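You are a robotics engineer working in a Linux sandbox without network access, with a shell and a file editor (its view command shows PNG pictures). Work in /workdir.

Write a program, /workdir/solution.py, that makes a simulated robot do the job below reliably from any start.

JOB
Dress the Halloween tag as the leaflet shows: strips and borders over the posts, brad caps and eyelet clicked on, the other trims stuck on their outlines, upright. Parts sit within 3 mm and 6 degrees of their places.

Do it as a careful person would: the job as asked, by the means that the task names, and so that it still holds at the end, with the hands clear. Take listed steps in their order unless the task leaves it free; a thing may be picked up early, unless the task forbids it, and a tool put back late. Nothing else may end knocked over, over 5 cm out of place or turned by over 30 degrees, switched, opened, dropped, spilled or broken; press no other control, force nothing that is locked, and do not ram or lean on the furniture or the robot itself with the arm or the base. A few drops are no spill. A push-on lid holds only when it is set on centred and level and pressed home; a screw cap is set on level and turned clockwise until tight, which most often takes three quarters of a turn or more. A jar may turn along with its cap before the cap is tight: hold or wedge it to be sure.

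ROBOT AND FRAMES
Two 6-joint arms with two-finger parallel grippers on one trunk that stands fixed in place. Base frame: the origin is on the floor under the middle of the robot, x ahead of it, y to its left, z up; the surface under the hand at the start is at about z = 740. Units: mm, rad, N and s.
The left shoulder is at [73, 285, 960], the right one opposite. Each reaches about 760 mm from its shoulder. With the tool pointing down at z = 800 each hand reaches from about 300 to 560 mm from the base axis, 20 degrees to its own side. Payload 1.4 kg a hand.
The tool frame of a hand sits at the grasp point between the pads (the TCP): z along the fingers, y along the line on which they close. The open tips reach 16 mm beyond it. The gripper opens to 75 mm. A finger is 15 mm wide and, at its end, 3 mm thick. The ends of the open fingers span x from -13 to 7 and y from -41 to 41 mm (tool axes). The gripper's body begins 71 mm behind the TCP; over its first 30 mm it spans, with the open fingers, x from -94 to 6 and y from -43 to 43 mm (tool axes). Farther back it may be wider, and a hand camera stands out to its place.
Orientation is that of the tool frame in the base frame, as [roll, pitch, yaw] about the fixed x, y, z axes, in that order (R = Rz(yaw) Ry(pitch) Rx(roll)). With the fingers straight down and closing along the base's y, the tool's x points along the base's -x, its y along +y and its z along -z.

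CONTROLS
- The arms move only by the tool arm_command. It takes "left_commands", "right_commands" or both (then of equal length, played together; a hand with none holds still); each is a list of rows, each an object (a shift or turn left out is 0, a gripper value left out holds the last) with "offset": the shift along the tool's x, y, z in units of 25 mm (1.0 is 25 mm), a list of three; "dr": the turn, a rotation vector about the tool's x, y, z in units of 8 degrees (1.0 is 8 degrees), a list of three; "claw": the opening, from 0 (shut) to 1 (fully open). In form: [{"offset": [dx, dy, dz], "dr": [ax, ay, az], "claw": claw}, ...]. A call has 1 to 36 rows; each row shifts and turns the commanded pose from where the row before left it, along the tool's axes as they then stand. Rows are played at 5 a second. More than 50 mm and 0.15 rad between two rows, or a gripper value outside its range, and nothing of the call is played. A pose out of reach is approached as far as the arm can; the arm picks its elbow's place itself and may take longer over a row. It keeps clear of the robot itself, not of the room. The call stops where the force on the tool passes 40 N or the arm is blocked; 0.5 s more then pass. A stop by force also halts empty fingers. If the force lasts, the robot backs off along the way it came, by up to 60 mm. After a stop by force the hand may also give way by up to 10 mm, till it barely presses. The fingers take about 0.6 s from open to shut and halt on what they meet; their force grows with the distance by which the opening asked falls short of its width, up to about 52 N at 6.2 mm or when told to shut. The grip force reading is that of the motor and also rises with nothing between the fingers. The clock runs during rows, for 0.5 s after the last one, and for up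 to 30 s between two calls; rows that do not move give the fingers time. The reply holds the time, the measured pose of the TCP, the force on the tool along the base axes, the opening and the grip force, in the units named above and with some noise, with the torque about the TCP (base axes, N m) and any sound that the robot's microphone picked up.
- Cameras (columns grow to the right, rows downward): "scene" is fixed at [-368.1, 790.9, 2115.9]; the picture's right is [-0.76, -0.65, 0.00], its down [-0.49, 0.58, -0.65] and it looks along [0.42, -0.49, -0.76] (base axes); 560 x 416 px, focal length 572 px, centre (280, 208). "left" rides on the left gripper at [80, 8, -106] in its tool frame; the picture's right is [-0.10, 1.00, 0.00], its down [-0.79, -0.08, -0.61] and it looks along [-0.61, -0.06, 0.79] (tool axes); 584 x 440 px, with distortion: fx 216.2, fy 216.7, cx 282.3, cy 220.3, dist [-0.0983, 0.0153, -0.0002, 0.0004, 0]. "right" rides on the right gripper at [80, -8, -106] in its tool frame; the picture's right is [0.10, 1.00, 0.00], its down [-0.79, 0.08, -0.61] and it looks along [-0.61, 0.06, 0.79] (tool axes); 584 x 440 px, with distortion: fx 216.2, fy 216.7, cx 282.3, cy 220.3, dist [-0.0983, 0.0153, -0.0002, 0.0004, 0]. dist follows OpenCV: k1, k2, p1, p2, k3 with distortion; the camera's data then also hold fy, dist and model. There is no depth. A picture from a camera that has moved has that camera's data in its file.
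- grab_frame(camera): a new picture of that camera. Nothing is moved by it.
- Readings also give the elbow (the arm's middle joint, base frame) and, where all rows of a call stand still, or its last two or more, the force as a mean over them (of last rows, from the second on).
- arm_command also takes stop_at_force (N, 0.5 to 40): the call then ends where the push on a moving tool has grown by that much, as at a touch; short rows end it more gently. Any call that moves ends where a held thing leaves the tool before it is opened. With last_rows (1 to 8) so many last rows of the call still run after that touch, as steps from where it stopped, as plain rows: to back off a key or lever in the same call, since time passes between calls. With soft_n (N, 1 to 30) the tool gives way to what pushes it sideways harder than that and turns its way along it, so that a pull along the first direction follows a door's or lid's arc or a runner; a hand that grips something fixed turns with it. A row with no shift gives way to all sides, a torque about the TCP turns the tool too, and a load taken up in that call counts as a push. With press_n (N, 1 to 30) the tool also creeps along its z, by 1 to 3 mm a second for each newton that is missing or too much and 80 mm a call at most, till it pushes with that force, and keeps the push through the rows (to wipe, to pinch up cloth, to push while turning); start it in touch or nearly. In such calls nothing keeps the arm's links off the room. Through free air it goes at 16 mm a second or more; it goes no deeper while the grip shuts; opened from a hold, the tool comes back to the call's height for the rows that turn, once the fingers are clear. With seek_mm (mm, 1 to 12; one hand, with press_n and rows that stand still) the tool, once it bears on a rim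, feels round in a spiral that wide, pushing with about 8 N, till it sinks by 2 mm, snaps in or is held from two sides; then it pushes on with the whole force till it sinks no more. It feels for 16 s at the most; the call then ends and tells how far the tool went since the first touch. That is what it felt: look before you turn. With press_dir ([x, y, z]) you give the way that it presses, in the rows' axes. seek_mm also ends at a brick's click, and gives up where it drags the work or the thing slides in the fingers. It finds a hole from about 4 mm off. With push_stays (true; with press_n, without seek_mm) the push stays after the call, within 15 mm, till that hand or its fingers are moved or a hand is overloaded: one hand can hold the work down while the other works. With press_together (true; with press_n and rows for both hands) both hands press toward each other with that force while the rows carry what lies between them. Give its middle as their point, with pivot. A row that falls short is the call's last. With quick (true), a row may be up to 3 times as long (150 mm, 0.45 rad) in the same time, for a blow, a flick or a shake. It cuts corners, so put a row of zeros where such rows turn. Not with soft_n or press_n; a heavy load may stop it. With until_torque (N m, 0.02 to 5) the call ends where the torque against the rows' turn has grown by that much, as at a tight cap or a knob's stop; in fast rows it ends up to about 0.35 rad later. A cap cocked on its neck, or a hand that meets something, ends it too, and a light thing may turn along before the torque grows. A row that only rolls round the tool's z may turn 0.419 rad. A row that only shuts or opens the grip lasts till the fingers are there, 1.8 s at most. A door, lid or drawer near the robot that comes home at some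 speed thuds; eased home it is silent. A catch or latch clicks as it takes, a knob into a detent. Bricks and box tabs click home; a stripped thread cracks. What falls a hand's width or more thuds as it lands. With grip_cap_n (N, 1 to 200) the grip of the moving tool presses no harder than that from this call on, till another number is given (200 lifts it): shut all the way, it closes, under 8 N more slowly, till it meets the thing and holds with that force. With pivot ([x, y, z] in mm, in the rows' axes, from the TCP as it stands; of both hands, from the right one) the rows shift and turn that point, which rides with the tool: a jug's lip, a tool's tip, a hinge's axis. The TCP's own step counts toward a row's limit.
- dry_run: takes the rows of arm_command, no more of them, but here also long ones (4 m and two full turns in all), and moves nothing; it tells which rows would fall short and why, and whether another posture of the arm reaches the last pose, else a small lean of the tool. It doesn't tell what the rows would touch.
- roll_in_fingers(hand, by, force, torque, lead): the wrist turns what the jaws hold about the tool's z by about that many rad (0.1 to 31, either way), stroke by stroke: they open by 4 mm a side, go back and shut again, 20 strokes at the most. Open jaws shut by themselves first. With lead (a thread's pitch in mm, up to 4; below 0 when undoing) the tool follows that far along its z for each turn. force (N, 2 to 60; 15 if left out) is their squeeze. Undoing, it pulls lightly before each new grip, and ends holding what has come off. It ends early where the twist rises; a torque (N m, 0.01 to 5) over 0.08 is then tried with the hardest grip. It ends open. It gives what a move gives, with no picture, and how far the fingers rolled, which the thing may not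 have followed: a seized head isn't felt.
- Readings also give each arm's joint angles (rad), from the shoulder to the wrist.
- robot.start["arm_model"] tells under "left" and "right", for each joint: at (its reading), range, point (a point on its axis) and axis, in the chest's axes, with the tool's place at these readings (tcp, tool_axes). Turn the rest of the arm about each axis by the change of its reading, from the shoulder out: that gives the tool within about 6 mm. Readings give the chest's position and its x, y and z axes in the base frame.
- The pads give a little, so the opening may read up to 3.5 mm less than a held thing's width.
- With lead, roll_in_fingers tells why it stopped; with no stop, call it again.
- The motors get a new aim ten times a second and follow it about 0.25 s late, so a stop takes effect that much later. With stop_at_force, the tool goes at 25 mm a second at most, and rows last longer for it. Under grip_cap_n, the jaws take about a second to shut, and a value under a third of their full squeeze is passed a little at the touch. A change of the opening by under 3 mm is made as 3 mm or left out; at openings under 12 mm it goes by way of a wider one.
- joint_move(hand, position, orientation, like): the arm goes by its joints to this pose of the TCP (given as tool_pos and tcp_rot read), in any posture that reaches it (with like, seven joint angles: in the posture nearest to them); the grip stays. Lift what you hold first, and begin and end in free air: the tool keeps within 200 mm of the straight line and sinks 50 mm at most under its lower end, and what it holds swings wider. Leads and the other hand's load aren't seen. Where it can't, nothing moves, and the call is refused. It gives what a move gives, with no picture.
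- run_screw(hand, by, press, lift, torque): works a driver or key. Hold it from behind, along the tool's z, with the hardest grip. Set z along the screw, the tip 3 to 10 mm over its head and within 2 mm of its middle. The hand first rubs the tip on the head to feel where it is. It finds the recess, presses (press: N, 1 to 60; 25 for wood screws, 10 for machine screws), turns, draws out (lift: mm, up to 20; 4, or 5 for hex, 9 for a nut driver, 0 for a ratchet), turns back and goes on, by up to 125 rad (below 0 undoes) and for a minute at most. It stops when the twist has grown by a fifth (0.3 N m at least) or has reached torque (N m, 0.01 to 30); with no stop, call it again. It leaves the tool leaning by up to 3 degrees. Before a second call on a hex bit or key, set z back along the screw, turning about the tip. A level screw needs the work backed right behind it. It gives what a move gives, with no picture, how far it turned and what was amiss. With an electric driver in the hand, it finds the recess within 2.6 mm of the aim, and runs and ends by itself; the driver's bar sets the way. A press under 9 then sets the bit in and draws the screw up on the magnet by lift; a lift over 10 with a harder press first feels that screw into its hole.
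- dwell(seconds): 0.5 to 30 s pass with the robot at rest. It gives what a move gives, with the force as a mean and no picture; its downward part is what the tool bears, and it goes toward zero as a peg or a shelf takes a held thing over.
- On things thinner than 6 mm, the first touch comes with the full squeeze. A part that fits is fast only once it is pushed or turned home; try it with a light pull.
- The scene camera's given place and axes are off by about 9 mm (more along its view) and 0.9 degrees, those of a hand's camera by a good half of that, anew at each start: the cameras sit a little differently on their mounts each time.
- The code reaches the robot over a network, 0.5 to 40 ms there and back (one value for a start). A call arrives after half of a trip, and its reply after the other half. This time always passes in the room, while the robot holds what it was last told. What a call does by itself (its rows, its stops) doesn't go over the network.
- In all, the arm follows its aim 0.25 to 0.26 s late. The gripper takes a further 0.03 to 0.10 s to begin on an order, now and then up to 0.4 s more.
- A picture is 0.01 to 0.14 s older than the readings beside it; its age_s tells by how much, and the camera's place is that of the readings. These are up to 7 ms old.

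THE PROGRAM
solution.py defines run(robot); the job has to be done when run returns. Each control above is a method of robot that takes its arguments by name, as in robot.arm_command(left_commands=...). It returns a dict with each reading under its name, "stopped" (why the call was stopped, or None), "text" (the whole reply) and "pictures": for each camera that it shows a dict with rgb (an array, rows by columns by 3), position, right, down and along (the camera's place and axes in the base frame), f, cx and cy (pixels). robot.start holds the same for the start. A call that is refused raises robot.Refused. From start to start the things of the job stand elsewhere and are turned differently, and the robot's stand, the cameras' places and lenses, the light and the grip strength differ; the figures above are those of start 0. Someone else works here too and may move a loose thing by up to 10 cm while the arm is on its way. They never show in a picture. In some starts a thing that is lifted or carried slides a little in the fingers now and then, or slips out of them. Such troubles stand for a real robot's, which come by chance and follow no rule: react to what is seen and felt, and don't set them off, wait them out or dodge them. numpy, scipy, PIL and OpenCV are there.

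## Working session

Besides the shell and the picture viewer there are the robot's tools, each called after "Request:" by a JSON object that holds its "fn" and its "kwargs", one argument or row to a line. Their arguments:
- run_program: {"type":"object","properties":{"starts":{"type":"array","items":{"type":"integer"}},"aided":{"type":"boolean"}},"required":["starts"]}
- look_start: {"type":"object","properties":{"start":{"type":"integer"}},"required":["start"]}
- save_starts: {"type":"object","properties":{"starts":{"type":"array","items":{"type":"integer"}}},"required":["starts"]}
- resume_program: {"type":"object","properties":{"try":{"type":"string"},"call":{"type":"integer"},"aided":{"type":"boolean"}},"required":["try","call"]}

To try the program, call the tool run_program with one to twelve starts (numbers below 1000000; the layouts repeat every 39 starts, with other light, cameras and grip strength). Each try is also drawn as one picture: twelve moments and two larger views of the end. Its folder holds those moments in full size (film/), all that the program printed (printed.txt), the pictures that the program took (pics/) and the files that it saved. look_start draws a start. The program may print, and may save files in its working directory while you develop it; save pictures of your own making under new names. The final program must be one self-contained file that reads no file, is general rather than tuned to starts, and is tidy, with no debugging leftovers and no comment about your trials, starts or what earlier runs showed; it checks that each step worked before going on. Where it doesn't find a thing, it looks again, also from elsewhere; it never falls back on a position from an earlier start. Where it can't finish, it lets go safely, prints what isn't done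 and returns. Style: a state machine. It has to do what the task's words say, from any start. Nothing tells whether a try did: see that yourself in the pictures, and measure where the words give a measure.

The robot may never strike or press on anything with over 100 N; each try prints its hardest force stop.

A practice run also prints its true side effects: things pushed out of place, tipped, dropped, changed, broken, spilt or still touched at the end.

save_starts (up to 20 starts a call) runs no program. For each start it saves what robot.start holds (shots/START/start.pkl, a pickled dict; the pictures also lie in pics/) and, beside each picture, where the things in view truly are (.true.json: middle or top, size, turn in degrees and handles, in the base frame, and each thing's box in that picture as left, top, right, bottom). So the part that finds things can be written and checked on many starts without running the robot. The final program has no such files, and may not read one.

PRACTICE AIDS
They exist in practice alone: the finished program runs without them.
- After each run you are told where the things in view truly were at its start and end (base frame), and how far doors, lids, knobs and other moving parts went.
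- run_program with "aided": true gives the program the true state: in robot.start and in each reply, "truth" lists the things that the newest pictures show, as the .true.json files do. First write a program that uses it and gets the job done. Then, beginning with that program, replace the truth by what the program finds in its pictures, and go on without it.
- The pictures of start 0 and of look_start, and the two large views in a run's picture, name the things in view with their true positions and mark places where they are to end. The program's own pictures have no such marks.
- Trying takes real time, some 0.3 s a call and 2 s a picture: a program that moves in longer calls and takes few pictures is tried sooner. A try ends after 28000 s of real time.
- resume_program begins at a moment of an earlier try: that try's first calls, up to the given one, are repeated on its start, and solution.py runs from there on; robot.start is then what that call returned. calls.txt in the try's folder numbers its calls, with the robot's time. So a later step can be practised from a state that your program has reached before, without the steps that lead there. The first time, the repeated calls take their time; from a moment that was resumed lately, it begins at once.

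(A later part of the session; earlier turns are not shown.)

```bash
cd /workdir && cat src/f_bench.py dev/trace.py
```

```text
# ---------------------------------------------------------------- what lies where

STANDS = [(STRIP, 0, 105), (STRIP, 0, -105), (PUMPKINS, 100, 230), (BONES, 35, 230), (CAT, -40, 230), (BAT, -124, 230),
          (POISON, 95, -190), (VENOM, 95, -270)]
NEAR_SIGHT, SIGHT, FAR_SIGHT = 170.0, 240.0, 330.0     # how far a round part is seen well, cannot be missed, can still be told
FULL_VOTE = 0.4
EDGE_ON = 0.27          # seen flatter than this cosine, any dark line would pass for a flat part
PALE_FIXTURES = [corners for corners in FIXTURES if corners[:, 2].max() == STAND_Z] + [LEAFLET, FLOOR]


def tipped(degrees, heading=0.0):
    """The turn that leans a part's axis so far toward this heading."""
    return rot(EZ * heading) @ rot(EY * degrees * DEG)


def lean_of(pose):
    return math.acos(np.clip(pose[2, 2], -1, 1))


# How a round part may rest: its lean in degrees, the headings to try, whether it is propped on something,
# and the handicap of that guess.
RESTS = [(CAP, 0, 1, False, 0), (CAP, 180, 1, False, 0), (CAP, 90, 12, False, 0.08),
         (EYELET, 92, 24, False, 0), (EYELET, 120, 12, True, 0.12), (EYELET, 65, 12, True, 0.15),
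         (EYELET, 0, 1, False, 0.2), (EYELET, 180, 1, False, 0.2),
         *((kind, *rest) for kind in ROSETTES
           for rest in ((0, 1, False, 0), (25, 8, True, 0.06), (180, 1, False, 0.12), (90, 8, False, 0.12)))]
# The levels on which a flat part may rest, and whether it is propped.
FLAT_RESTS = [(STAND_Z, False), (0, False), (BOARD_Z, False), (TABLE_Z, False), (-1, True)]
ON_POSTS = [(6, True), (POST_HEIGHT, True)]


def sighted(eye, point, height):
    """Where the line of sight through a point has this height."""
    return eye + (point - eye) * (eye[2] - height) / (eye[2] - point[2])


def levels_along(ground, eye, point, above):
    """The levels on which a thing may lie whose middle, so far above them, is on this line of sight."""
    def near(level):
        return set(np.round(ground.height(sighted(eye, point, level + above)[:2] + ring(3, 4))).tolist())

    met = {level for level in set.union(*map(near, (TABLE_Z, BOARD_Z, STAND_Z))) if level < 15}
    return [level for level in met if level in near(level)] or sorted(met)[:1]


def settled(ground, eye, kind, pose):
    """A propped part, slid along the line of sight to where it just touches the ground."""
    steps = np.arange(-12.0, 12.5)
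    shifts = steps[:, None] * unit(pose[:3, 3] - eye)
    gaps = ground.over(carry(pose, kind.filling) + shifts[:, None])
    return shifted(pose, shifts[np.argmin(abs(gaps) + 0.15 * abs(steps))])


def is_propped(pose):
    return 4 < (lean_of(pose) / DEG) % 90 < 86


def level_spread(pose, mm, degrees, yaw=0.0):
    """Covariance of a pose in its own axes, from its scatter along and about level axes with this yaw."""
    own = np.kron(np.eye(2), pose[:3, :3].T @ rot(EZ * yaw))
    return own @ spread(mm, degrees) @ own.T


def resting_doubt(pose, sideways, propped, yaw=15.0):
    """Covariance of a thing that lies level or else is propped on something."""
    height, lean = (3.0, 20.0) if propped else (0.3, 0.5)
    return level_spread(pose, (sideways, sideways, height), (lean, lean, yaw))


@dataclass(eq=False)
class Item:
    """One part of the kit, where it was last seen."""
    kind: Kind
    pose: np.ndarray
    distance: float = math.inf                      # from how far
    placed: bool = False
    votes: dict = field(default_factory=dict)       # what speaks for each kind and lean that it may have

    @property
    def middle(self):
        return carry(self.pose, self.kind.middle)

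    def corners(self):
        return [carry(self.pose, body.corners) for body in self.kind.bodies]

    def off_sight(self, eye, point):
        """How far it lies beside the line of sight through a point."""
        return norm(np.cross(self.middle - eye, unit(point - eye)))


class Bench:
    """The parts that have been found, kept up to date from each picture."""

    def __init__(self):
        self.items = []
        self.failed = collections.defaultdict(list)     # for each kind, the poses of the tool that did not work

    def loose(self, kind):
        return [item for item in self.items if item.kind is kind and not item.placed]

    def alike(self, kind):
        """The loose parts that one of this kind may have been taken for."""
        return [item for item in self.items if kind.round and item.kind.round and item.kind.hue == kind.hue and not item.placed]

    def bodies(self, but=None):
        return FIXTURES + [corners for item in self.items if item is not but for corners in item.corners()]

    def blockers(self, but=None, flat_too=True):
        return [(body, item.pose) for item in self.items if item is not but and (flat_too or item.kind.round)
                for body in item.kind.bodies]

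    def used_up(self, kind):
        return sum(item.placed for item in self.items if item.kind is kind) == (len(POSTS) if kind is CAP else 1)

    def ground(self, but=None):
        """The heights of what may bear a loose part."""
        flats = [corners for item in self.items if item is not but and not item.kind.round for corners in item.corners()]
        return Relief([corners for corners in FIXTURES if corners[:, 2].max() < POST_HEIGHT] + flats)

    def explanations(self, view, ground, hue, point):
        """For each kind and lean of round part that explains a patch of this hue: how well, and its pose."""
        eye, guesses, results = view.pose[:3, 3], [], {}
        pale = PALE_FIXTURES + [corners for item in self.items if not item.kind.round for corners in item.corners()]
        for level in levels_along(ground, eye, point, 7):
            portrait = Portrait(view, sighted(eye, point, level + 7), hue, pale)
            for kind, lean, count, propped, handicap in RESTS:
                if kind.hue == hue and portrait.share_seen > 0.85 and not self.used_up(kind):
                    turns = [tipped(lean, 2 * math.pi * k / count) for k in range(count)]
                    share, middle, turn = max(((*portrait.match(kind, turn), turn) for turn in turns), key=first)
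                    middle = sighted(eye, middle, level + ((kind.middle - kind.corners) @ turn[2]).max())
                    guesses.append((share - handicap, kind, lean, frame(middle - turn @ kind.middle, turn), propped))
        for merit, kind, lean, guess, propped in guesses:
            if merit > max(0.3, max(map(first, guesses)) - 0.3):
                fit = view.fit(kind.shape, guess, resting_doubt(guess, 2.0, propped), view.reach(guess, 2.0))
                pose = settled(ground, eye, kind, fit.pose) if propped else fit.pose
                merit += 0.5 * fit.score
                if (kind, lean) == (CAP, 180):
                    merit += 4 * np.clip(view.hollow(pose) - 0.12, -0.05, 0.12) * (fit.score > 0.35)
                if fit.score > 0.3 and merit > 0.85:
                    sunk = ground.over(carry(pose, 0.4 * kind.middle + 0.6 * kind.filling)) < 0
                    results[kind, lean] = max((merit - 0.15 * sunk, pose), results.get((kind, lean), (0,)), key=first)
        return results

    def identify(self, view, ground, hue, point, earlier):
        """The round part that best explains a patch, weighed with the votes of earlier pictures; or None."""
        eye, results = view.pose[:3, 3], self.explanations(view, ground, hue, point)
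        if not results:
            return None
        best, pose = max(results.values(), key=first)
        weight = min(1.0, (NEAR_SIGHT / norm(pose[:3, 3] - eye)) ** 2)
        votes = collections.Counter({rest: vote * 0.7 ** weight for rest, vote in earlier.items()})
        votes.update({rest: weight * max(0.0, FULL_VOTE + merit - best) for rest, (merit, _) in results.items()})
        kind, _ = rest = max(results, key=votes.get)
        return Item(kind, results[rest][1], norm(results[rest][1][:3, 3] - eye), votes=votes)

    def notice(self, view):
        """Take in the round parts that a picture shows anew or from nearer, and forget those that are gone."""
        eye, ground = view.pose[:3, 3], self.ground()
        known = {hue: [corners for item in self.items if item.kind.hue == hue and (item.placed or not item.kind.round)
                       for corners in item.corners()] + [LEAFLET, FLOOR] + POST_BODIES * (hue == GOLD_HUE) for hue in HUES}
        view.heed([])
        patches = view.patches(known)
        for item in [item for item in self.items if item.kind.round and not item.placed]:
            distance = norm(item.middle - eye)
            if distance < min(SIGHT, 1.2 * item.distance) and self.in_view(view, item):
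                if not any(hue == item.kind.hue and item.off_sight(eye, point) < 12 for hue, point in patches):
                    self.items.remove(item)
        for hue, point in patches:
            same = [item for item in self.items if item.kind.round and item.kind.hue == hue and item.off_sight(eye, point) < 12]
            old = min(same, key=lambda item: item.off_sight(eye, point), default=None)
            if old is None and norm(point - eye) < FAR_SIGHT or old and not old.placed and norm(old.middle - eye) < old.distance:
                view.heed(self.blockers(but=old, flat_too=False))
                new = self.identify(view, ground, hue, point, old.votes if old else {})
                if new:
                    self.enter(new, old)

    def enter(self, new, old=None):
        """Note a sighting; it stands for any loose part that was thought to be in that spot."""
        twins = [item for item in self.items if item.kind.round and norm(item.middle - new.middle) < 11]
        old = old or next(iter(twins), None)
        if old is None:
            self.items.append(new)
        elif not old.placed:
            old.kind, old.pose, old.distance, old.votes = new.kind, new.pose, new.distance, new.votes
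            self.items = [item for item in self.items if item is old or item.placed or item not in twins]

    def in_view(self, view, item):
        view.heed(self.blockers(but=item))
        return view.sees(item.middle + at_height(ring(8, 6), 3), 2.0).all()

    def fit(self, view, item, cov, slack):
        """Fit a part that is within the slack of where it is thought to be; a small one's size tells nothing of its distance."""
        view.heed(self.blockers(but=item))
        fit = view.best_fit(item.kind.shape, item.pose, cov, view.reach(item.pose, slack))
        if item.kind.radius < 25:
            sight, turn = unit(carry(fit.pose, item.kind.middle) - view.pose[:3, 3]), item.pose[:3, :3]
            weight = turn @ np.linalg.solve(cov[:3, :3], sight @ turn)
            fit.pose = shifted(fit.pose, sight * (weight @ (item.pose - fit.pose)[:3, 3]) / (weight @ sight))
        return fit

    def seek(self, view, item, centre):
        """The pose of a flat part that lies anyhow around this point, or None."""
        kind, eye, ground, results = item.kind, view.pose[:3, 3], self.ground(but=item), []
        view.heed(self.blockers(but=item))
        step = min(3.0 / kind.radius, 0.15)
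        count = int(math.pi / step / (2 if kind in TWO_FACED else 1))
        guesses = [(item.pose, is_propped(item.pose))]
        for found in view.scan(kind.shape, centre, 115, -1.0, yaw_of(item.pose) + np.arange(-count, count + 1) * step):
            for level, propped in FLAT_RESTS + ON_POSTS * bool(kind.tips < 0 and abs(found[1, 3]) < 80):
                top = sighted(eye, found[:3, 3] + EZ * kind.height, level + kind.height)
                guesses.append((flat(*top[:2], level, yaw_of(found)), propped))
        for guess, propped in guesses:
            if abs(ground.over(carry(guess, kind.filling * 0.9))) < (12 if propped else 1.6):
                fit = view.fit(kind.shape, guess, resting_doubt(guess, 3.0, propped, 4.0), view.reach(guess, 3.0))
                if fit.sure and fit.pose[:3, 2] @ unit(eye - fit.pose[:3, 3]) > EDGE_ON:
                    pose = settled(ground, eye, kind, fit.pose) if propped and kind.radius < 50 else fit.pose
                    results.append((fit.count * fit.score * (0.85 if propped else 1.0), pose))
        return max(results, key=first)[1] if results else None

    def confirm(self, view, item):
        """Find a part anew in a picture that was aimed at it; tell whether it is there."""
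        item.distance = math.inf
        self.notice(view)
        if not item.kind.round:
            pose = self.seek(view, item, item.pose[:3, 3])
            item.pose = item.pose if pose is None else pose
            return pose is not None
        return item in self.items and item.distance < math.inf


# ---- development wrapper
import os,re,sys,time,pickle,builtins,traceback
np.set_printoptions(precision=1,suppress=True,linewidth=220)
LOGF=open('trace.txt','w'); VIEWS=[]; SUM=[]; T0=time.time(); CTX={}
def log(*a): builtins.print(*a,file=LOGF,flush=True)
def print(*a): log('!!',*a); SUM.append(' '.join(map(str,a))[:150])
def ytr(T):
    y=T[:3,1]; roll=math.asin(y[2]); yaw=math.atan2(-y[0],y[1]); M=(spin(2,yaw)@spin(0,roll)).T@T[:3,:3]; return '%d/%d/%d'%(round(yaw/DEG),round(math.atan2(M[0,2],-M[2,2])/DEG),round(roll/DEG))
def six(T): return untwist(T)*(1,1,1,57.3,57.3,57.3)
class Robo:
    def __init__(s,r): s.r=r; s.start=r.start; s.Refused=r.Refused; s.n=0; s.t=0; s.truth=None
    def __getattr__(s,name):
        def call(**k):
            if time.time()-T0>LIMIT: raise TimeoutError
            s.n+=1; t=time.time(); r=getattr(s.r,name)(**k)
            if r.get('truth') and name=='grab_frame': s.truth=r['truth']
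            if name in('arm_command','joint_move'):
                dt=r['t']-s.t; s.t=r['t']; h=[l for l in r['text'].splitlines() if l.startswith('heard')]
                if h or r['stopped']: log('   call',s.n,h,r['stopped'])
                if time.time()-t>25*dt+20: log('   SLOW call',s.n,'%.0f s for %.1f'%(time.time()-t,dt))
            if name=='dry_run' and 'every row is in reach' not in r['text']: log('   dry',r['text'][:300])
            return r
        return call
def wrap(cls,name,after):
    f=getattr(cls,name)
    def g(s,*a,**k):
        r=f(s,*a,**k); after(s,r,*a,**k); return r
    setattr(cls,name,g)
def truth_of(job,item):
    if not job.robot.truth or 'org' not in CTX: return ''
    T=[(norm(np.array(t['centre'])-CTX['org']-item.middle),t) for t in job.robot.truth if t['name'].split()[-1]==item.kind.name.split()[-1]]
    if not T: return ''
    t=min(T,key=first)[1]; mid=EZ*(11 if item.kind is EYELET else item.kind.height/2)
    return 'TRUE-est %s yaw %d tilt %d'%(np.array(t['centre'])-CTX['org']-carry(item.pose,mid),t['yaw'],t['tilt'])
def after_look(job,view,*a,**k):
    VIEWS.append(dict(n=job.robot.n,side=job.arm.side,state=CTX['state'],pose=view.pose.copy(),focal=view.focal,centre=view.centre,dist=view.dist,mount=job.arm.mount(),gap=job.arm.gap,tool=job.arm.pose,anchored=view.anchored,q=job.arm.q.copy(),errors=job.arm.errors.copy(),from_base=job.arm.from_base,given_mount=job.arm.given_mount,learn=(a[0] if a else k.get('learn',True)),
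        items=[(i.kind.name,i.pose.copy(),i.placed) for i in job.bench.items],held=job.hold and job.item.kind.name,fits=[]))
    log('   look #%d %s tag=%s tool %s %s'%(job.robot.n,job.arm.side[0],CTX.get('tag'),job.arm.pose[:3,3],ytr(job.arm.pose)))
wrap(Job,'look',after_look)
_st=Arm.see_tag
def see_tag(s,view,*a,**k):
    before=view.pose@inv(s.mount()); f=_st(s,view,*a,**k); d=carry(view.pose@inv(s.mount()),(0,0,TIP))-carry(before,(0,0,TIP))
    CTX['tag']=f and '%.2f/%d d%s'%(f.score,f.count,d); return f
Arm.see_tag=see_tag
def after_fit(b,f,view,item,cov,slack):
    if VIEWS: VIEWS[-1]['fits'].append((item.kind.name,f.pose.copy(),f.score,f.count))
    log('     fit %s %.2f/%.2f/%d moved %s -> %s lean %.1f yaw %.1f'%(item.kind.name,f.score,f.weakest,f.count,f.pose[:3,3]-item.pose[:3,3],f.pose[:3,3],lean_of(f.pose)/DEG,yaw_of(f.pose)/DEG))
wrap(Bench,'fit',after_fit)
wrap(Bench,'confirm',lambda b,r,view,item:log('     confirm',r,item.kind.name,item.pose[:3,3],'lean %.0f yaw %.0f'%(lean_of(item.pose)/DEG,(math.atan2(item.pose[1,2],item.pose[0,2]) if item.kind.round else yaw_of(item.pose))/DEG),truth_of(CTX['job'],item)))
wrap(Job,'see_hold',lambda j,r,*a,**k:log('     hold',r,six(j.hold.pose)[:3],'anchors',carry(j.item.pose,j.item.kind.anchors)[:2].ravel(),'gap',j.arm.gap,truth_of(j,j.item)))
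wrap(Job,'fault',lambda j,r,view,place:log('     fault',place.kind.name,r and round(r,2),truth_of(j,place.item or j.item)))
_steer=Arm.steer
def steer(s,pose,points=FINGERTIP,*a):
    n=s.robot.n; m=s.miss(pose,points); _steer(s,pose,points,*a); log('     steer %d: %s -> %s'%(s.robot.n-n,np.array(m),np.array(s.miss(pose,points))))
Arm.steer=steer
def state_wrap(name):
    f=getattr(Job,name)
    def g(j):
        CTX['state']=name; CTX['job']=j; x=''
        if name=='approach': p=j.plan; x='%s %s at %s %s gap %.0f cost %.1f to %s %s'%(j.item.kind.name,p.arm.side,p.pick.tool[:3,3],ytr(p.pick.tool),p.pick.gap,p.cost,p.place.fix.name,p.place.pose[:3,3])
        if name in('seat','lay'): x='goal %s %s open %.0f'%(j.goal[:3,3],ytr(j.goal@inv(j.hold.pose)),j.opening)
        if name=='choose': x=' '.join('%s(%d,%d,%d)'%(i.kind.name[:3],*i.pose[:2,3],lean_of(i.pose)/DEG) for i in j.bench.items if i.kind.round and not i.placed); x=x*(x!=CTX.get('x')); CTX['x']=x or CTX.get('x')
        log('[%d t%.0f r%.0f c%.0f] %s %s'%(j.robot.n,j.robot.t,time.time()-T0,time.process_time(),name.upper(),x)); return f(j)
    setattr(Job,name,g)
MOVES=[]
_play=Arm.play
def play(s,aims,gap=None,**k):
    d=dict(n=s.robot.n,side=s.side,q0=s.q.copy(),aim0=s.aim.copy(),aims=np.array(aims),state=CTX.get('state'),gap=s.gap,t0=s.robot.t); MOVES.append(d); t=time.time()
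    try: _play(s,aims,gap,**k)
    finally: d.update(q1=s.q.copy(),real=time.time()-t,t1=s.robot.t,force=s.reply[s.side+'_force'],stopped=s.reply.get('stopped'))
Arm.play=play
_choose=Job.choose
def choose(j):
    todo=[p for p in j.places if p.item is None]
    if todo and todo[0].tries>=DEVTRIES:
        print('DEV skip',todo[0].kind.name); j.places.remove(todo[0]); SKIPPED.append(todo[0].kind.name)
    return _choose(j)
Job.choose=choose; SKIPPED=[]; DEVTRIES=99
for st in State:
    if st is not State.DONE: state_wrap(st.name.lower())
LIMIT=3600
def run(robot):
    m=re.search(r'start(\d+)',os.getcwd()); sys.path.insert(0,'/workdir/tools')
    if m and robot.start.get('truth'):
        from lay import ORG
        CTX['org']=ORG[int(m.group(1))%39]
    job=Job(Robo(robot)); CTX['start']=int(m.group(1)) if m else 0
    if 'setup' in globals(): setup(job,CTX['start'])
    try: job.run()
    except TimeoutError: SUM.insert(0,'TIMEOUT')
    except Exception: log(traceback.format_exc()); SUM.append(traceback.format_exc()[-600:])
    finally:
        pickle.dump(VIEWS,open('views.pkl','wb')); pickle.dump(MOVES,open('moves.pkl','wb'))
        builtins.print('\n'.join([k+(' x%d'%SUM.count(k))*(SUM.count(k)>1) for k in dict.fromkeys(SUM)][:10])); builtins.print('calls %d sim %.0f real %.0f cpu %.0f'%(job.robot.n,job.robot.t,time.time()-T0,time.process_time()),'tries',[p.tries for p in job.places])
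```

```bash
cd /workdir && sed -n 224,262p runs/052_start679/trace.txt | cut -c1-200; sed -n 1128,1145p runs/052_start688/trace.txt | cut -c1-200; sed -n 335,375p runs/052_start688/trace.txt | cut -c1-200; cat tools/v1.py tools/rp.py
```

```text
     fault pumpkin border 0.12 
[280 t392 r579 c36] CHOOSE 
[280 t392 r579 c36] APPROACH brad cap right at [ 119.4 -137.8   13.5] 15/39/0 gap 30 cost 6.0 to CLICK [76. 50.  6.]
   look #285 r tag=0.88/231 d[-0.2 -0.1 -0.7] tool [  92.2 -139.5   39.5] 15/27/0
     confirm False brad cap [ 123.6 -136.7   -5.1] lean 0 yaw -49 
!! The brad cap is not where it was.
[285 t404 r589 c36] CHOOSE bra(-199,73,179) bra(-204,-73,0) bra(-42,-194,0) eye(-102,-148,91) ora(20,-170,0) gre(2,-280,20) pur(20,-230,0)
[285 t404 r589 c36] SEARCH 
   look #288 r tag=0.92/164 d[-0.1 -0.5 -0.1] tool [  64.6 -119.6   45.7] -20/35/0
[288 t407 r594 c37] CHOOSE bra(-199,73,179) bra(-204,-73,0) bra(-41,-194,0) eye(-102,-148,91) ora(20,-170,0) gre(2,-280,20) pur(20,-231,0) bra(125,-137,0)
[288 t407 r594 c37] APPROACH brad cap right at [ 121.1 -136.4   13.5] -15/39/0 gap 30 cost 6.0 to CLICK [76. 50.  6.]
   look #291 r tag=0.91/92 d[-0.7  2.3 -0.3] tool [ 103.8 -134.5   36. ] -15/32/0
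     confirm False brad cap [ 125.3 -137.5   -5. ] lean 0 yaw 19 
!! The brad cap is not where it was.
[291 t410 r598 c37] CHOOSE bra(-199,73,179) bra(-204,-73,0) bra(-41,-194,0) eye(-102,-148,91) ora(20,-170,0) gre(2,-280,20) pur(20,-229,0)
[291 t410 r598 c37] SEARCH 
   look #294 r tag=0.88/218 d[0.3 0.2 0. ] tool [  64.2 -150.5   45.9] 9/35/0
[294 t415 r603 c38] CHOOSE bra(-199,73,179) bra(-204,-73,0) bra(-41,-194,0) eye(-102,-148,91) ora(20,-170,0) gre(2,-280,20) pur(19,-230,0) bra(125,-137,0)
[294 t415 r603 c38] APPROACH brad cap right at [ 122.3 -140.5   13.5] 45/39/0 gap 30 cost 7.1 to CLICK [76. 50.  6.]
   look #297 r tag=0.77/190 d[-0.3  0.1 -0.2] tool [ 120.1 -140.1   31.9] 45/39/0
     confirm False brad cap [ 125.3 -137.5   -5. ] lean 0 yaw -54 
!! The brad cap is not where it was.
[297 t418 r608 c38] CHOOSE bra(-199,73,179) bra(-204,-73,0) bra(-41,-194,0) eye(-102,-148,91) ora(20,-171,0) gre(2,-280,20) pur(19,-230,0)
[297 t418 r608 c38] SEARCH 
   look #300 r tag=0.86/224 d[ 0.5 -1.5 -0.3] tool [  64.  -152.8   45.5] 9/35/0
[300 t423 r613 c39] CHOOSE bra(-199,73,179) bra(-204,-73,0) bra(-41,-194,0) eye(-102,-148,91) ora(20,-171,0) gre(2,-280,20) pur(19,-229,0) bra(125,-136,0)
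[300 t423 r613 c39] APPROACH brad cap right at [ 121.  -134.3   13. ] -30/44/0 gap 30 cost 8.2 to CLICK [76. 50.  6.]
   look #303 r tag=None tool [ 120.8 -134.6   33.9] -30/44/0
     confirm False brad cap [ 125.1 -136.7   -5. ] lean 0 yaw -72 
!! The brad cap is not where it was.
[303 t427 r618 c39] CHOOSE bra(-199,73,179) bra(-204,-73,0) bra(-41,-194,0) eye(-102,-148,91) ora(20,-171,0) gre(2,-280,20) pur(19,-229,0)
[303 t427 r618 c39] SEARCH 
   look #306 r tag=0.73/228 d[-0.4  0.9 -0.5] tool [  78.4 -177.9   46.9] 39/35/0
[306 t432 r624 c39] CHOOSE bra(-199,73,179) bra(-204,-73,0) bra(-41,-194,0) eye(-102,-148,91) ora(20,-171,0) gre(2,-280,20) pur(19,-231,0) bra(124,-137,0)
[306 t432 r624 c39] APPROACH brad cap right at [ 120.6 -139.9   13.5] 30/39/0 gap 30 cost 8.5 to CLICK [76. 50.  6.]
   look #309 r tag=0.84/157 d[0.4 0.5 0.6] tool [ 121.1 -141.3   34.7] 30/39/0
     confirm False brad cap [ 124.3 -137.8   -5. ] lean 0 yaw 77 
!! The brad cap is not where it was.
[309 t436 r629 c40] CHOOSE bra(-199,73,179) bra(-204,-73,0) bra(-41,-194,0) eye(-102,-148,91) ora(20,-169,1) gre(2,-280,20) pur(19,-231,0)
     hold False [ 6.2  0.1 16.7] anchors [103.1  -4.   -1.7] gap 16.4 
[1185 t1450 r3141 c84] CLICK 
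[1186 t1454 r3152 c84] RELEASE 
!! The eyelet has not clicked; taking it anew where it stands.
[1189 t1458 r3157 c84] CHOOSE eye(104,0,0)
[1189 t1458 r3158 c84] APPROACH eyelet right at [98.7 -1.4 17.7] 15/44/0 gap 32 cost 5.4 to CLICK [104.   0.   0.]
   look #1192 r tag=None tool [99.4 -2.  42.7] 15/44/0
     fit eyelet 0.36/0.30/19 moved [-1.9 -1.1 -0.1] -> [102.1  -1.1   1.4] lean 0.1 yaw -0.1
     fault eyelet None 
     confirm False eyelet [104.    0.    1.5] lean 0 yaw 0 
!! The eyelet is not where it was.
[1192 t1463 r3163 c84] CHOOSE 
[1192 t1463 r3163 c84] SEARCH 
   look #1195 r tag=0.71/75 d[-0.5  2.6 -0.4] tool [ 37.4 -34.1  45. ] 29/35/0
[1195 t1465 r3167 c85] CHOOSE 
[1195 t1465 r3167 c85] SEARCH 
   look #1200 l tag=0.79/53 d[0.9 1.6 0.7] tool [ 78.8 102.8  47.5] -22/35/0
[1200 t1476 r3179 c85] CHOOSE 
[409 t546 r868 c58] APPROACH brad cap left at [-50.4 241.7  26.7] -15/16/0 gap 30 cost 3.4 to CLICK [-100.  -50.    6.]
   look #415 l tag=0.72/263 d[0.5 1.4 0. ] tool [-50.6 244.9  46.3] -15/16/0
     confirm False brad cap [-50.5 241.7   8. ] lean 0 yaw -72 
!! The brad cap is not where it was.
[415 t558 r882 c58] CHOOSE ora(-26,-195,0) eye(-106,-272,91) gre(-20,-289,0) pur(19,-229,0) bra(147,-298,0)
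!! No brad cap is in reach; looking again.
   look #420 r tag=0.62/116 d[ 1.  -1.6  0.2] tool [  83.6 -337.1   49.2] 28/35/0
     confirm False brad cap [ 147.1 -299.   -13.1] lean 0 yaw -133 
[420 t568 r894 c59] CHOOSE ora(-26,-195,0) eye(-106,-272,91) gre(-18,-294,0) pur(20,-234,4) bra(131,-293,0)
[420 t568 r894 c59] APPROACH brad cap right at [ 128.7 -294.    13.6] 15/34/0 gap 30 cost 4.7 to CLICK [-100.  -50.    6.]
   look #423 r tag=None tool [ 121.5 -292.9   31.8] 15/29/0
     confirm False brad cap [ 131.5 -293.2   -5. ] lean 0 yaw 50 
!! The brad cap is not where it was.
[423 t571 r898 c60] CHOOSE ora(-26,-195,0) eye(-106,-272,91) gre(-18,-294,0) pur(22,-233,1)
[423 t571 r898 c60] SEARCH 
   look #426 r tag=0.70/178 d[-1.   1.3 -1.7] tool [  72.8 -324.    47.4] 29/19/0
[426 t574 r903 c60] CHOOSE ora(-26,-195,0) eye(-106,-272,91) gre(-18,-294,0) pur(22,-233,1) bra(131,-293,0)
[426 t574 r903 c60] APPROACH brad cap right at [ 129.5 -292.4   13.6] -30/34/0 gap 30 cost 5.2 to CLICK [-100.  -50.    6.]
   look #429 r tag=None tool [ 102.2 -287.2   30.8] -30/25/0
     confirm False brad cap [ 132.  -293.8   -5. ] lean 0 yaw -33 
!! The brad cap is not where it was.
[429 t579 r909 c60] CHOOSE ora(-26,-195,0) eye(-106,-272,91) gre(-18,-294,0) pur(22,-233,1)
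[429 t579 r909 c60] SEARCH 
   look #432 r tag=None tool [  73.8 -261.6   48.9] -31/20/0
[432 t582 r914 c61] CHOOSE ora(-26,-195,0) eye(-106,-272,91) gre(-17,-289,0) pur(22,-229,0)
[432 t582 r914 c61] SEARCH 
   look #435 r tag=None tool [  67.8 -212.3   49.5] -25/20/0
[435 t584 r917 c61] CHOOSE ora(-26,-195,0) eye(-106,-272,91) gre(-17,-289,0) pur(22,-229,0) bra(132,-287,0)
[435 t584 r917 c61] APPROACH brad cap right at [ 129.2 -290.3   13.5] 45/39/0 gap 30 cost 6.4 to CLICK [-100.  -50.    6.]
   look #438 r tag=0.59/135 d[0.1 1.2 0.6] tool [ 129.  -288.3   38.2] 45/39/0
     confirm False brad cap [ 132.2 -287.2   -5.1] lean 0 yaw 42 
!! The brad cap is not where it was.
[438 t589 r925 c61] CHOOSE ora(-26,-195,0) eye(-106,-272,91) gre(-17,-289,0) pur(22,-229,0)
[438 t589 r925 c61] SEARCH 
   look #441 r tag=None tool [  65.  -289.6   48.4] -1/20/0
[441 t594 r932 c62] CHOOSE ora(-25,-195,0) eye(-106,-272,91) gre(-17,-289,0) pur(22,-229,0) bra(133,-288,0)
[441 t594 r932 c62] APPROACH brad cap right at [ 130.1 -288.1   13.6] 0/34/0 gap 30 cost 6.3 to CLICK [-100.  -50.    6.]
   look #444 r tag=None tool [ 112.2 -285.3   33.8] 0/25/0
     confirm True brad cap [ 132.1 -289.2   -5.1] lean 0 yaw 29 
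[444 t597 r937 c62] REACH 
     steer 0: [1.4 1.7] -> [1.4 1.7]
from rp import *
R=Run(sys.argv[1]); ns=eval(sys.argv[2]); N=sorted(R.N)
ims=[]
for n in ns:
    n=min(N,key=lambda m:abs(m-n)); v=R.view(n); f=v.d['fits']
    ims.append(label(draw(v,[(KINDS[k].shape,p) for k,p,sc,c in f[-1:]],int(sys.argv[4]) if len(sys.argv)>4 else 1,eval(sys.argv[5]) if len(sys.argv)>5 else None),'%d %s %s'%(n,v.d['state'],v.d['side'])))
sheet('/workdir/tmp/a.png',ims,int(sys.argv[3]) if len(sys.argv)>3 else 3)
from lib import *
KINDS={k.name:k for k in (STRIP,BONES,PUMPKINS,CAT,BAT,POISON,VENOM,*ROSETTES,CAP,EYELET)}
class Run:
    def __init__(s,name):
        s.dir=sorted(glob.glob(f'/workdir/runs/{name}*'))[0]; s.V=pickle.load(open(s.dir+'/views.pkl','rb'))
        P=[p for p in sorted(glob.glob(s.dir+'/pics/*.png'),key=lambda p:int(p.split('/')[-1].split('_')[0])) if '/000_' not in p]
        for v,p in zip(s.V,P): v['png']=p; assert v['side'] in p,(p,v['n'])
        s.N={v['n']:v for v in s.V}
    def view(s,n):
        d=s.N[n]; v=mkview(dict(d,rgb=cv2.imread(d['png'])[...,::-1])); v.anchored=d['anchored']
        v.tool=v.pose@inv(d['mount']); v.hand=hand_blockers(v.tool,d['gap']); v.d=d
        v.bench=Bench(); v.bench.items=[Item(KINDS[k],p.copy(),placed=pl) for k,p,pl in d['items']]
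        return v
    def shown(s,n,scale=3,crop=None):
        v=s.view(n); f=v.d['fits']
        it=[(KINDS[k].shape,p) for k,p,sc,c in f[-1:]]
        return label(draw(v,it,scale,crop),'%d %s'%(n,v.d['state']))
def ytr(T):
    y=T[:3,1]; roll=math.asin(y[2]); yaw=math.atan2(-y[0],y[1]); M=(spin(2,yaw)@spin(0,roll)).T@T[:3,:3]; return '%d/%d/%d'%(round(yaw/DEG),round(math.atan2(M[0,2],-M[2,2])/DEG),round(roll/DEG))
```

```bash
cd /workdir && cat src/c_vision.py
```

```text
# ---------------------------------------------------------------- pictures and pose fitting

SAMPLES = np.arange(-6, 7)
STEP_FILTER = -SAMPLES * np.exp(-SAMPLES ** 2 / 4.5)
STEP_FILTER /= STEP_FILTER[:6].sum()
LINE_FILTER = (1 - SAMPLES ** 2 / 5) * np.exp(-SAMPLES ** 2 / 10)
LINE_FILTER = (LINE_FILTER - LINE_FILTER.mean()) / 2.5
DISC = cv2.getStructuringElement(cv2.MORPH_ELLIPSE, (5, 5))
SOFT, BLOOM = 1.3, 0.4      # pixels: how much more hues are blurred, and how far edges may seem to grow
LUMA = np.float32([0.299, 0.587, 0.114])
BOARD_HUE = np.array([0.32, 0.43])
BOARD_SPOTS = np.array([(x, y, BOARD_Z) for x in range(-170, 141, 20) for y in range(-320, 321, 20) if abs(y) > 120 or x < -130])


@dataclass
class Fit:
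    pose: np.ndarray        # in the tag's frame
    cov: np.ndarray         # in the thing's own axes
    score: float            # share of the probes in view that found their edge
    count: int              # how many did
    weakest: float = 0.0    # that share among those that face along x, or along y

    @property
    def sure(self):
        return self.score > 0.45 and self.weakest > 0.35 and self.count >= 15


class View:
    """One picture of a hand camera, with the camera's place and what stands in its way."""

    def __init__(self, picture):
        self.rgb = np.asarray(picture["rgb"], np.float32)
        self.focal = np.array([picture["f"], picture.get("fy", picture["f"])])
        self.centre = np.array([picture["cx"], picture["cy"]]) - 0.5
        self.dist = np.array(picture.get("dist", np.zeros(5)), float)
        self.pose, self.anchored = np.eye(4), False     # anchored: the tag has told the pose
        self.hand, self.things = [], []                 # bodies with their poses

    def heed(self, things):
        self.things = things

    def project(self, points):
        local = carry(inv(self.pose), points)
        xy = local[..., :2] / np.maximum(local[..., 2:], 1.0)
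        x, y = xy[..., :1], xy[..., 1:]
        r2 = np.minimum(x * x + y * y, 9)
        k1, k2, p1, p2, k3 = self.dist
        xy = xy * (1 + r2 * (k1 + r2 * (k2 + r2 * k3)))
        xy += np.concatenate([2 * p1 * x * y + p2 * (r2 + 2 * x * x), 2 * p2 * x * y + p1 * (r2 + 2 * y * y)], -1)
        return np.where(local[..., 2:] > 5, xy * self.focal + self.centre, -1e4)

    def reach(self, pose, mm):
        """How many pixels to search for a thing that may be so far from this pose."""
        point = pose[:3, 3]
        return np.clip(mm * np.linalg.norm(self.project(point + np.eye(3)) - self.project(point), ord=2), 2.5, 9)

    def layers(self):
        """The colours, and what must be added to make the brightness as blurred as the camera makes the hues."""
        luma = self.rgb @ LUMA
        return np.dstack([self.rgb, cv2.GaussianBlur(luma, (0, 0), SOFT) - luma])

    def sample(self, pixels, soft=False):
        pixels = np.asarray(pixels, np.float32)
        values = cv2.remap(self.layers, pixels.reshape(len(pixels), -1, 2), None, cv2.INTER_CUBIC,
                           borderMode=cv2.BORDER_REPLICATE).reshape(*pixels.shape[:-1], 4)
        return values[..., :3] + values[..., 3:] * soft

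    def sees(self, points, margin=1.0):
        pixels = self.project(points)
        seen = (pixels > 4).all(1) & (pixels < np.array(self.rgb.shape[1::-1]) - 5).all(1)
        eye = self.pose[:3, 3]
        rays = unit(points - eye)
        for solid, pose in self.hand + self.things:
            toward = carry(pose, solid.centre) - eye
            near = seen & ((rays @ toward) ** 2 > toward @ toward - (solid.radius + 2 * margin) ** 2)
            if near.any():
                back = inv(pose)
                seen[near] = ~solid.hides(carry(back, eye), carry(back, points[near]), margin)
        return seen

    def silhouette(self, solid, pose):
        """Probes round the outline that a convex body shows."""
        pixels = self.project(carry(pose, solid.corners))
        local = carry(inv(self.pose) @ pose, solid.corners)
        if (local[:, 2] < 5).any():
            return NO_PROBES
        order = cv2.convexHull((local[:, :2] / local[:, 2:]).astype(np.float32), returnPoints=False).ravel()
        order = np.r_[order, order[0]]
        corners = solid.corners[order]
        run = np.r_[0, np.cumsum(np.linalg.norm(np.diff(pixels[order], axis=0), axis=1))]
        count = int(np.clip(run[-1] / 3, 16, 160))
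        marks = (np.arange(count) + 0.5) / count * run[-1]
        points = np.stack([np.interp(marks, run, corners[:, k]) for k in range(3)], 1)
        along = unit(np.diff(corners, axis=0))[np.searchsorted(run, marks) - 1]
        outward = unit(np.cross(along, points - carry(inv(pose), self.pose[:3, 3])))
        return probe_rows(points, along, outward, solid.tint)

    def probes(self, shape, pose):
        """The shape's probes that this picture should show."""
        eye = carry(inv(pose), self.pose[:3, 3])
        rim = shape.rim.copy()
        rim[((eye - rim[:, :3]) * rim[:, 6:9]).sum(1) > 0, 2] = shape.foot
        groups = [rim, shape.marks[shape.marks[:, 2] < eye[2]] if shape.facing_up else shape.marks]
        if eye[2] < -0.35 * norm(eye):
            groups.append(shape.beneath)
        for solid in shape.solids:
            rows = self.silhouette(solid, pose)
            for other in shape.solids:
                if other is not solid:
                    rows = rows[~other.hides(eye, rows[:, :3], 0.3 if other.tint is solid.tint else -0.3)]
            groups.append(rows)
        rows = np.concatenate(groups)
        return rows[self.sees(carry(pose, rows[:, :3]))] if len(rows) else rows

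    def measure(self, rows, pose, reach):
        """Look for each probe's edge across its line, up to reach pixels away.

        Gives the offsets in pixels, their rates of change with the pose and with the blooming
        of edges, the contrasts, and which probes were fit to be used.
        """
        points, turn = carry(pose, rows[:, :3]), pose[:3, :3]
        pixels = self.project(points)
        rate = np.stack([self.project(points + 0.05 * axis) - pixels for axis in turn.T], -1) / 0.05
        along = unit(np.einsum("nij,nj->ni", rate, rows[:, 3:6]))
        across = np.c_[along[:, 1], -along[:, 0]]
        scale = np.einsum("ni,nij,nj->n", across, rate, rows[:, 6:9])
        across *= np.sign(scale)[:, None]
        width, room = rows[:, 12] * abs(scale), rows[:, 13] * abs(scale)
        pitch = np.maximum(np.maximum(0.5, width / 5), reach / 12)
        half = int(math.ceil(reach / max(0.5, reach / 12))) + 1
        offsets = np.arange(-half - 6, half + 7) * pitch[:, None]
        line = pixels[:, None] + offsets[..., None] * across[:, None]
        hue_only = abs(rows[:, 9:12].sum(1))[:, None, None] < 0.1
        profile = sum(self.sample(line + side * along[:, None], hue_only) for side in (-0.8, 0, 0.8)) / 3 + 12
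        signal = np.log(np.maximum(profile, 1)) if reach > 3 else profile / profile.mean(1, keepdims=True)
        windows = np.lib.stride_tricks.sliding_window_view(signal, 13, 1)
        change = np.einsum("nsck,nk->nsc", windows, np.where(rows[:, 12:13] > 0, LINE_FILTER, STEP_FILTER))
        answer = np.einsum("nsc,nc->ns", change, rows[:, 9:12])
        glare = profile[:, 6:-6].min(2).max(1) > 205
        either = np.maximum(answer, change.mean(2) * 0.7)
        answer = np.where((glare & (rows[:, 9] > 0))[:, None], either, answer)
        left, middle, right, offsets = answer[:, :-2], answer[:, 1:-1], answer[:, 2:], offsets[:, 7:-7]
        peaks = (middle >= left) & (middle > right) & (abs(offsets) <= np.minimum(reach + 0.5, room)[:, None])
        merit = np.where(peaks, middle * np.exp(-0.5 * (offsets / reach) ** 2), -1)
        pick = np.arange(len(rows)), merit.argmax(1)
        bend = np.minimum(left[pick] - 2 * middle[pick] + right[pick], -1e-9)
        offset = offsets[pick] + pitch * np.clip(0.5 * (left[pick] - right[pick]) / bend, -1, 1)
        gradient = np.einsum("ni,nij->nj", across, rate)
        usable = room >= min(reach, 8)
        contrast = np.where((merit[pick] > 0) & usable, middle[pick], 0)
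        return offset, np.c_[gradient, np.cross(rows[:, :3], gradient), width == 0], contrast, usable

    def fit(self, shape, guess, cov, reach=5.0, start=None):
        """Move a shape from its guessed pose, with that covariance, onto its edges in the picture."""
        pose, prior = guess if start is None else start, np.linalg.inv(block_diag(cov, BLOOM ** 2))
        reaches = np.geomspace(reach, 1.5, 2 + int(2.2 * math.log(reach / 1.5)))
        for reach in reaches:
            rows = self.probes(shape, pose)
            if len(rows) < 6:
                return Fit(guess, cov, 0.0, 0)
            offset, rate, contrast, usable = self.measure(rows, pose, reach)
            trust = np.clip(contrast / shape.contrast - 0.5, 0, 1)
            moved, step = np.r_[untwist(inv(guess) @ pose), 0], np.zeros(7)
            for slack in np.geomspace(reach, max(0.3, reach / 6), 5):
                miss = offset - rate @ step
                weight = trust / (1 + (miss / slack) ** 2) ** 2
                weight *= min(1, 60 / (weight.sum() + 1e-9)) / max(0.35, reach / 5) ** 2
                known = prior + rate.T @ (rate * weight[:, None])
                step = np.linalg.solve(known, rate.T @ (weight * offset) - prior @ moved)
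            pose = pose @ twist(step[:6])
        found = (abs(offset - rate @ step) < 0.8) & (contrast > shape.contrast * 0.7)
        facing = rows[:, 6:8] ** 2
        return Fit(pose, np.linalg.inv(known)[:6, :6], found.sum() / max(usable.sum(), 1), int(found.sum()),
                   ((found @ facing + 1) / (usable @ facing + 1)).min())

    def best_fit(self, shape, guess, cov, reach):
        """The best of the fits from the guess and from poses that are a little off it."""
        def merit(fit):
            moved = untwist(inv(guess) @ fit.pose)
            return (fit.score + fit.weakest / 2) * min(fit.count, 30) - 0.25 * moved @ np.linalg.solve(cov, moved)

        points, steps = self.probes(shape, guess)[:, :3], 1.2 * np.linalg.cholesky(cov).T
        pixels, starts = self.project(carry(guess, points)), [guess]
        for start in (guess @ twist(step) for step in (*steps, *-steps)):
            starts += [start] * bool((abs(self.project(carry(start, points)) - pixels) > 2).any())
        return max([self.fit(shape, guess, cov, reach), *(self.fit(shape, guess, cov, 2.3, start) for start in starts)], key=merit)

    def section(self, plane, half, step):
        """A square of the x-y plane of this pose as a picture in log colour, and where it is in view."""
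        count = 4 * int(half / step / 4 + 1)
        axis = np.arange(-count, count + 1, 4) * step
        coarse = carry(plane, at_height(np.stack(np.meshgrid(axis, axis, indexing="ij"), -1).reshape(-1, 2), 0))
        layers = np.c_[self.project(coarse), self.sees(coarse, 2.0)].reshape(len(axis), -1, 3).astype(np.float32)
        layers = cv2.warpAffine(layers, np.eye(2, 3) * 4, (2 * count + 1,) * 2)
        return np.log(np.maximum(self.sample(layers[..., :2]), 0) + 12), layers[..., 2] > 0.99

    def shadow(self, plane, size, step, bodies):
        """The cells of such a section in which these bodies show."""
        mask, back = np.zeros((size, size), np.uint8), inv(plane)
        eye = carry(back, self.pose[:3, 3])
        for corners in bodies:
            corners = carry(back, corners)
            cells = (eye + (corners - eye) / np.maximum(1 - corners[:, 2:] / eye[2], 0.05))[:, :2] / step + size // 2
            cv2.fillConvexPoly(mask, cv2.convexHull(np.round(cells[:, ::-1] * 8).astype(np.int32)), 1, shift=3)
        return mask

    def scan(self, shape, centre, half, z, yaws, step=1.25, count=3):
        """Likely poses of a flat shape that lies at height z, up to half away from the centre."""
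        rows = np.r_[shape.marks, shape.rim]
        rows = rows[::1 + len(rows) // 130]
        border = int(np.linalg.norm(rows[:, :2], axis=1).max() / step) + 2
        image, seen = self.section(flat(*centre[:2], z + rows[:, 2].max()), half + border * step, step)
        size = len(image) - 2 * border

        @functools.lru_cache(None)
        def slopes(tint):
            level = cv2.GaussianBlur(image @ np.float32(tint), (0, 0), 0.8)
            return np.gradient(level)

        @functools.lru_cache(None)
        def answer(tint, heading):
            along_x, along_y = slopes(tint)
            steep = np.hypot(along_x, along_y) + 1e-6
            facing = -(along_x * math.cos(heading * math.pi / 8) + along_y * math.sin(heading * math.pi / 8)) / steep
            value = np.maximum(facing, 0) ** 4 * np.minimum(steep / (0.3 * shape.contrast), 1) ** 2
            return np.where(seen, cv2.dilate(value, np.ones((3, 3))), np.float32(0.4))

        scores = np.zeros((len(yaws), size, size), np.float32)
        for score, yaw in zip(scores, yaws):
            cells = np.round(rows[:, :3] @ rot(EZ * yaw).T / step).astype(int) + border
            headings = np.round((np.arctan2(rows[:, 7], rows[:, 6]) + yaw) * 8 / math.pi).astype(int) % 16
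            for (i, j, _), heading, tint in zip(cells, headings, rows[:, 9:12]):
                score += answer(tuple(tint), heading)[i:i + size, j:j + size]
        best, poses = cv2.GaussianBlur(scores.max(0), (0, 0), 0.7) / len(rows), []
        while len(poses) < count and best.max() > 0.5:
            i, j = np.unravel_index(best.argmax(), best.shape)
            poses.append(flat(*(centre[:2] + (np.array([i, j]) - size // 2) * step), z, yaws[scores[:, i, j].argmax()]))
            cv2.circle(best, (int(j), int(i)), int(12 / step), 0, -1)
        return poses

    def hollow(self, pose):
        """How much darker than the face round it a cap's hole looks, if its underside has about this pose."""
        centres = np.mgrid[-2:2.1:0.5, -2:2.1:0.5, 0:1].reshape(3, -1).T[:, None]
        rings = (self.project(carry(pose, centres + at_height(ring(radius, 16), 0))) for radius in (2.4, 4.2))
        hole, face = (np.log(np.maximum(self.sample(pixels)[..., :2].mean(-1), 0) + 12) for pixels in rings)
        return np.percentile(face - hole, 20, axis=1).max()

    def board_hue(self):
        points = BOARD_SPOTS[self.sees(BOARD_SPOTS, 3.0)]
        if len(points) <= 20:
            return BOARD_HUE
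        return np.median(-np.diff(np.log(np.maximum(self.sample(self.project(points)), 0) + 12)), 0)

    def likeness(self, image, hue):
        """How far each cell of a section has this hue, from -1 to 1."""
        chroma, along = -np.diff(image) - self.board_hue, unit(hue) / norm(hue)
        return np.float32(np.clip((chroma @ along - 1.3 * abs(chroma @ (along[::-1] * (1, -1))) - 0.22) / 0.15, -1, 1))

    def patches(self, known):
        """Small patches of each hue, off the bodies known to have it: the hue and a point on the line of sight."""
        plane, step, found = flat(0, -130, 0), 2.5, []
        image, seen = self.section(plane, 480, step)
        for hue, bodies in known.items():
            free = cv2.dilate(self.shadow(plane, len(image), step, bodies), np.ones((3, 3))) == 0
            mask = cv2.morphologyEx(np.float32(seen & free & (self.likeness(image, hue) > 0.3)), cv2.MORPH_CLOSE, DISC)
            level = cv2.GaussianBlur(mask, (0, 0), 2.4) - cv2.GaussianBlur(mask, (0, 0), 8)
            for cell in np.argwhere((level > 0.22) & (level == cv2.dilate(level, np.ones((7, 7))))):
                found.append((hue, carry(plane, (*(cell - len(image) // 2) * step, 0))))
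        return found


class Portrait:
    """A square of a picture, faced straight on, that is compared with how round parts would look there."""

    STEP, PLAY = 0.8, 9

    def __init__(self, view, point, hue, pale_bodies):
        toward = unit(view.pose[:3, 3] - point)
        across = unit(np.cross(view.pose[:3, 1], toward))
        self.view, self.plane = view, frame(point, np.array([across, np.cross(toward, across), toward]).T)
        image, seen = view.section(self.plane, 31, self.STEP)
        image, self.size = cv2.GaussianBlur(image, (0, 0), 0.7), len(image)
        middle = np.s_[self.size // 2 - 10:self.size // 2 + 11]
        self.share_seen = seen[middle, middle].mean()
        plain = seen & (view.shadow(self.plane, self.size, self.STEP, pale_bodies) == 0)
        yellow = image[..., 1] - image[..., 2]
        grey = plain * np.clip((np.percentile(yellow[plain] if plain.any() else yellow, 30) - yellow - 0.03) / 0.04, -1, 1)
        body = view.likeness(image, hue)
        spot = -body
        if hue == GOLD_HUE:
            hollow = cv2.morphologyEx(image[..., :2].mean(2), cv2.MORPH_BLACKHAT, np.ones((9, 9)))
            body, spot = cv2.morphologyEx(body, cv2.MORPH_CLOSE, DISC), 1 + 3 * np.clip((hollow - 0.2) / 0.2, -1, 1)
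            spot = np.where(body > 0, spot, -2)
        self.evidence = np.float32(np.dstack([body, spot, 0.6 * grey]) * seen[..., None])

    def match(self, kind, turn):
        """The share of the part that is borne out when it is turned so, and where its middle then lies."""
        size, local = self.size - 2 * self.PLAY, self.plane[:3, :3].T @ turn
        solids = sorted(kind.shape.solids, key=lambda solid: (local @ solid.centre)[2])
        layers = [(solid.corners, 2 * (solid.tint is GREY)) for solid in solids]
        spot = kind.shape.marks if local[2, 2] > 0.15 else kind.shape.beneath if local[2, 2] < -0.35 else NO_PROBES
        template = np.zeros((size, size, 3), np.uint8)
        for corners, layer in layers + [(spot[:, :3], 1)] * bool(len(spot)):
            cells = (corners - kind.middle) @ local[1::-1].T / self.STEP + size // 2
            cv2.fillConvexPoly(template, cv2.convexHull(np.round(cells * 8).astype(np.int32)), np.eye(3)[layer] * 255, cv2.LINE_AA, 3)
        template = cv2.erode(template, np.ones((2, 2))) / np.float32(255)
        scores = cv2.matchTemplate(self.evidence, template, cv2.TM_CCORR)
        cell = np.array(np.unravel_index(scores.argmax(), scores.shape))
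        shift = (cell - self.PLAY + 0.5) * self.STEP
        return scores.max() * self.STEP ** 2 / (200 if kind.hue == GOLD_HUE else 420), carry(self.plane, (*shift, 0))
```

```bash
cd /workdir/tools && python v1.py 052_start679 "[285,288,291,297,309,375]" 3 1 >/dev/null; cp ../tmp/a.png ../tmp/a1.png; python v1.py 052_start688 "[1185,1192,1195,423,429,438]" 3 1 > /dev/null; cp ../tmp/a.png ../tmp/a2.png
```

```text
(no output)
```

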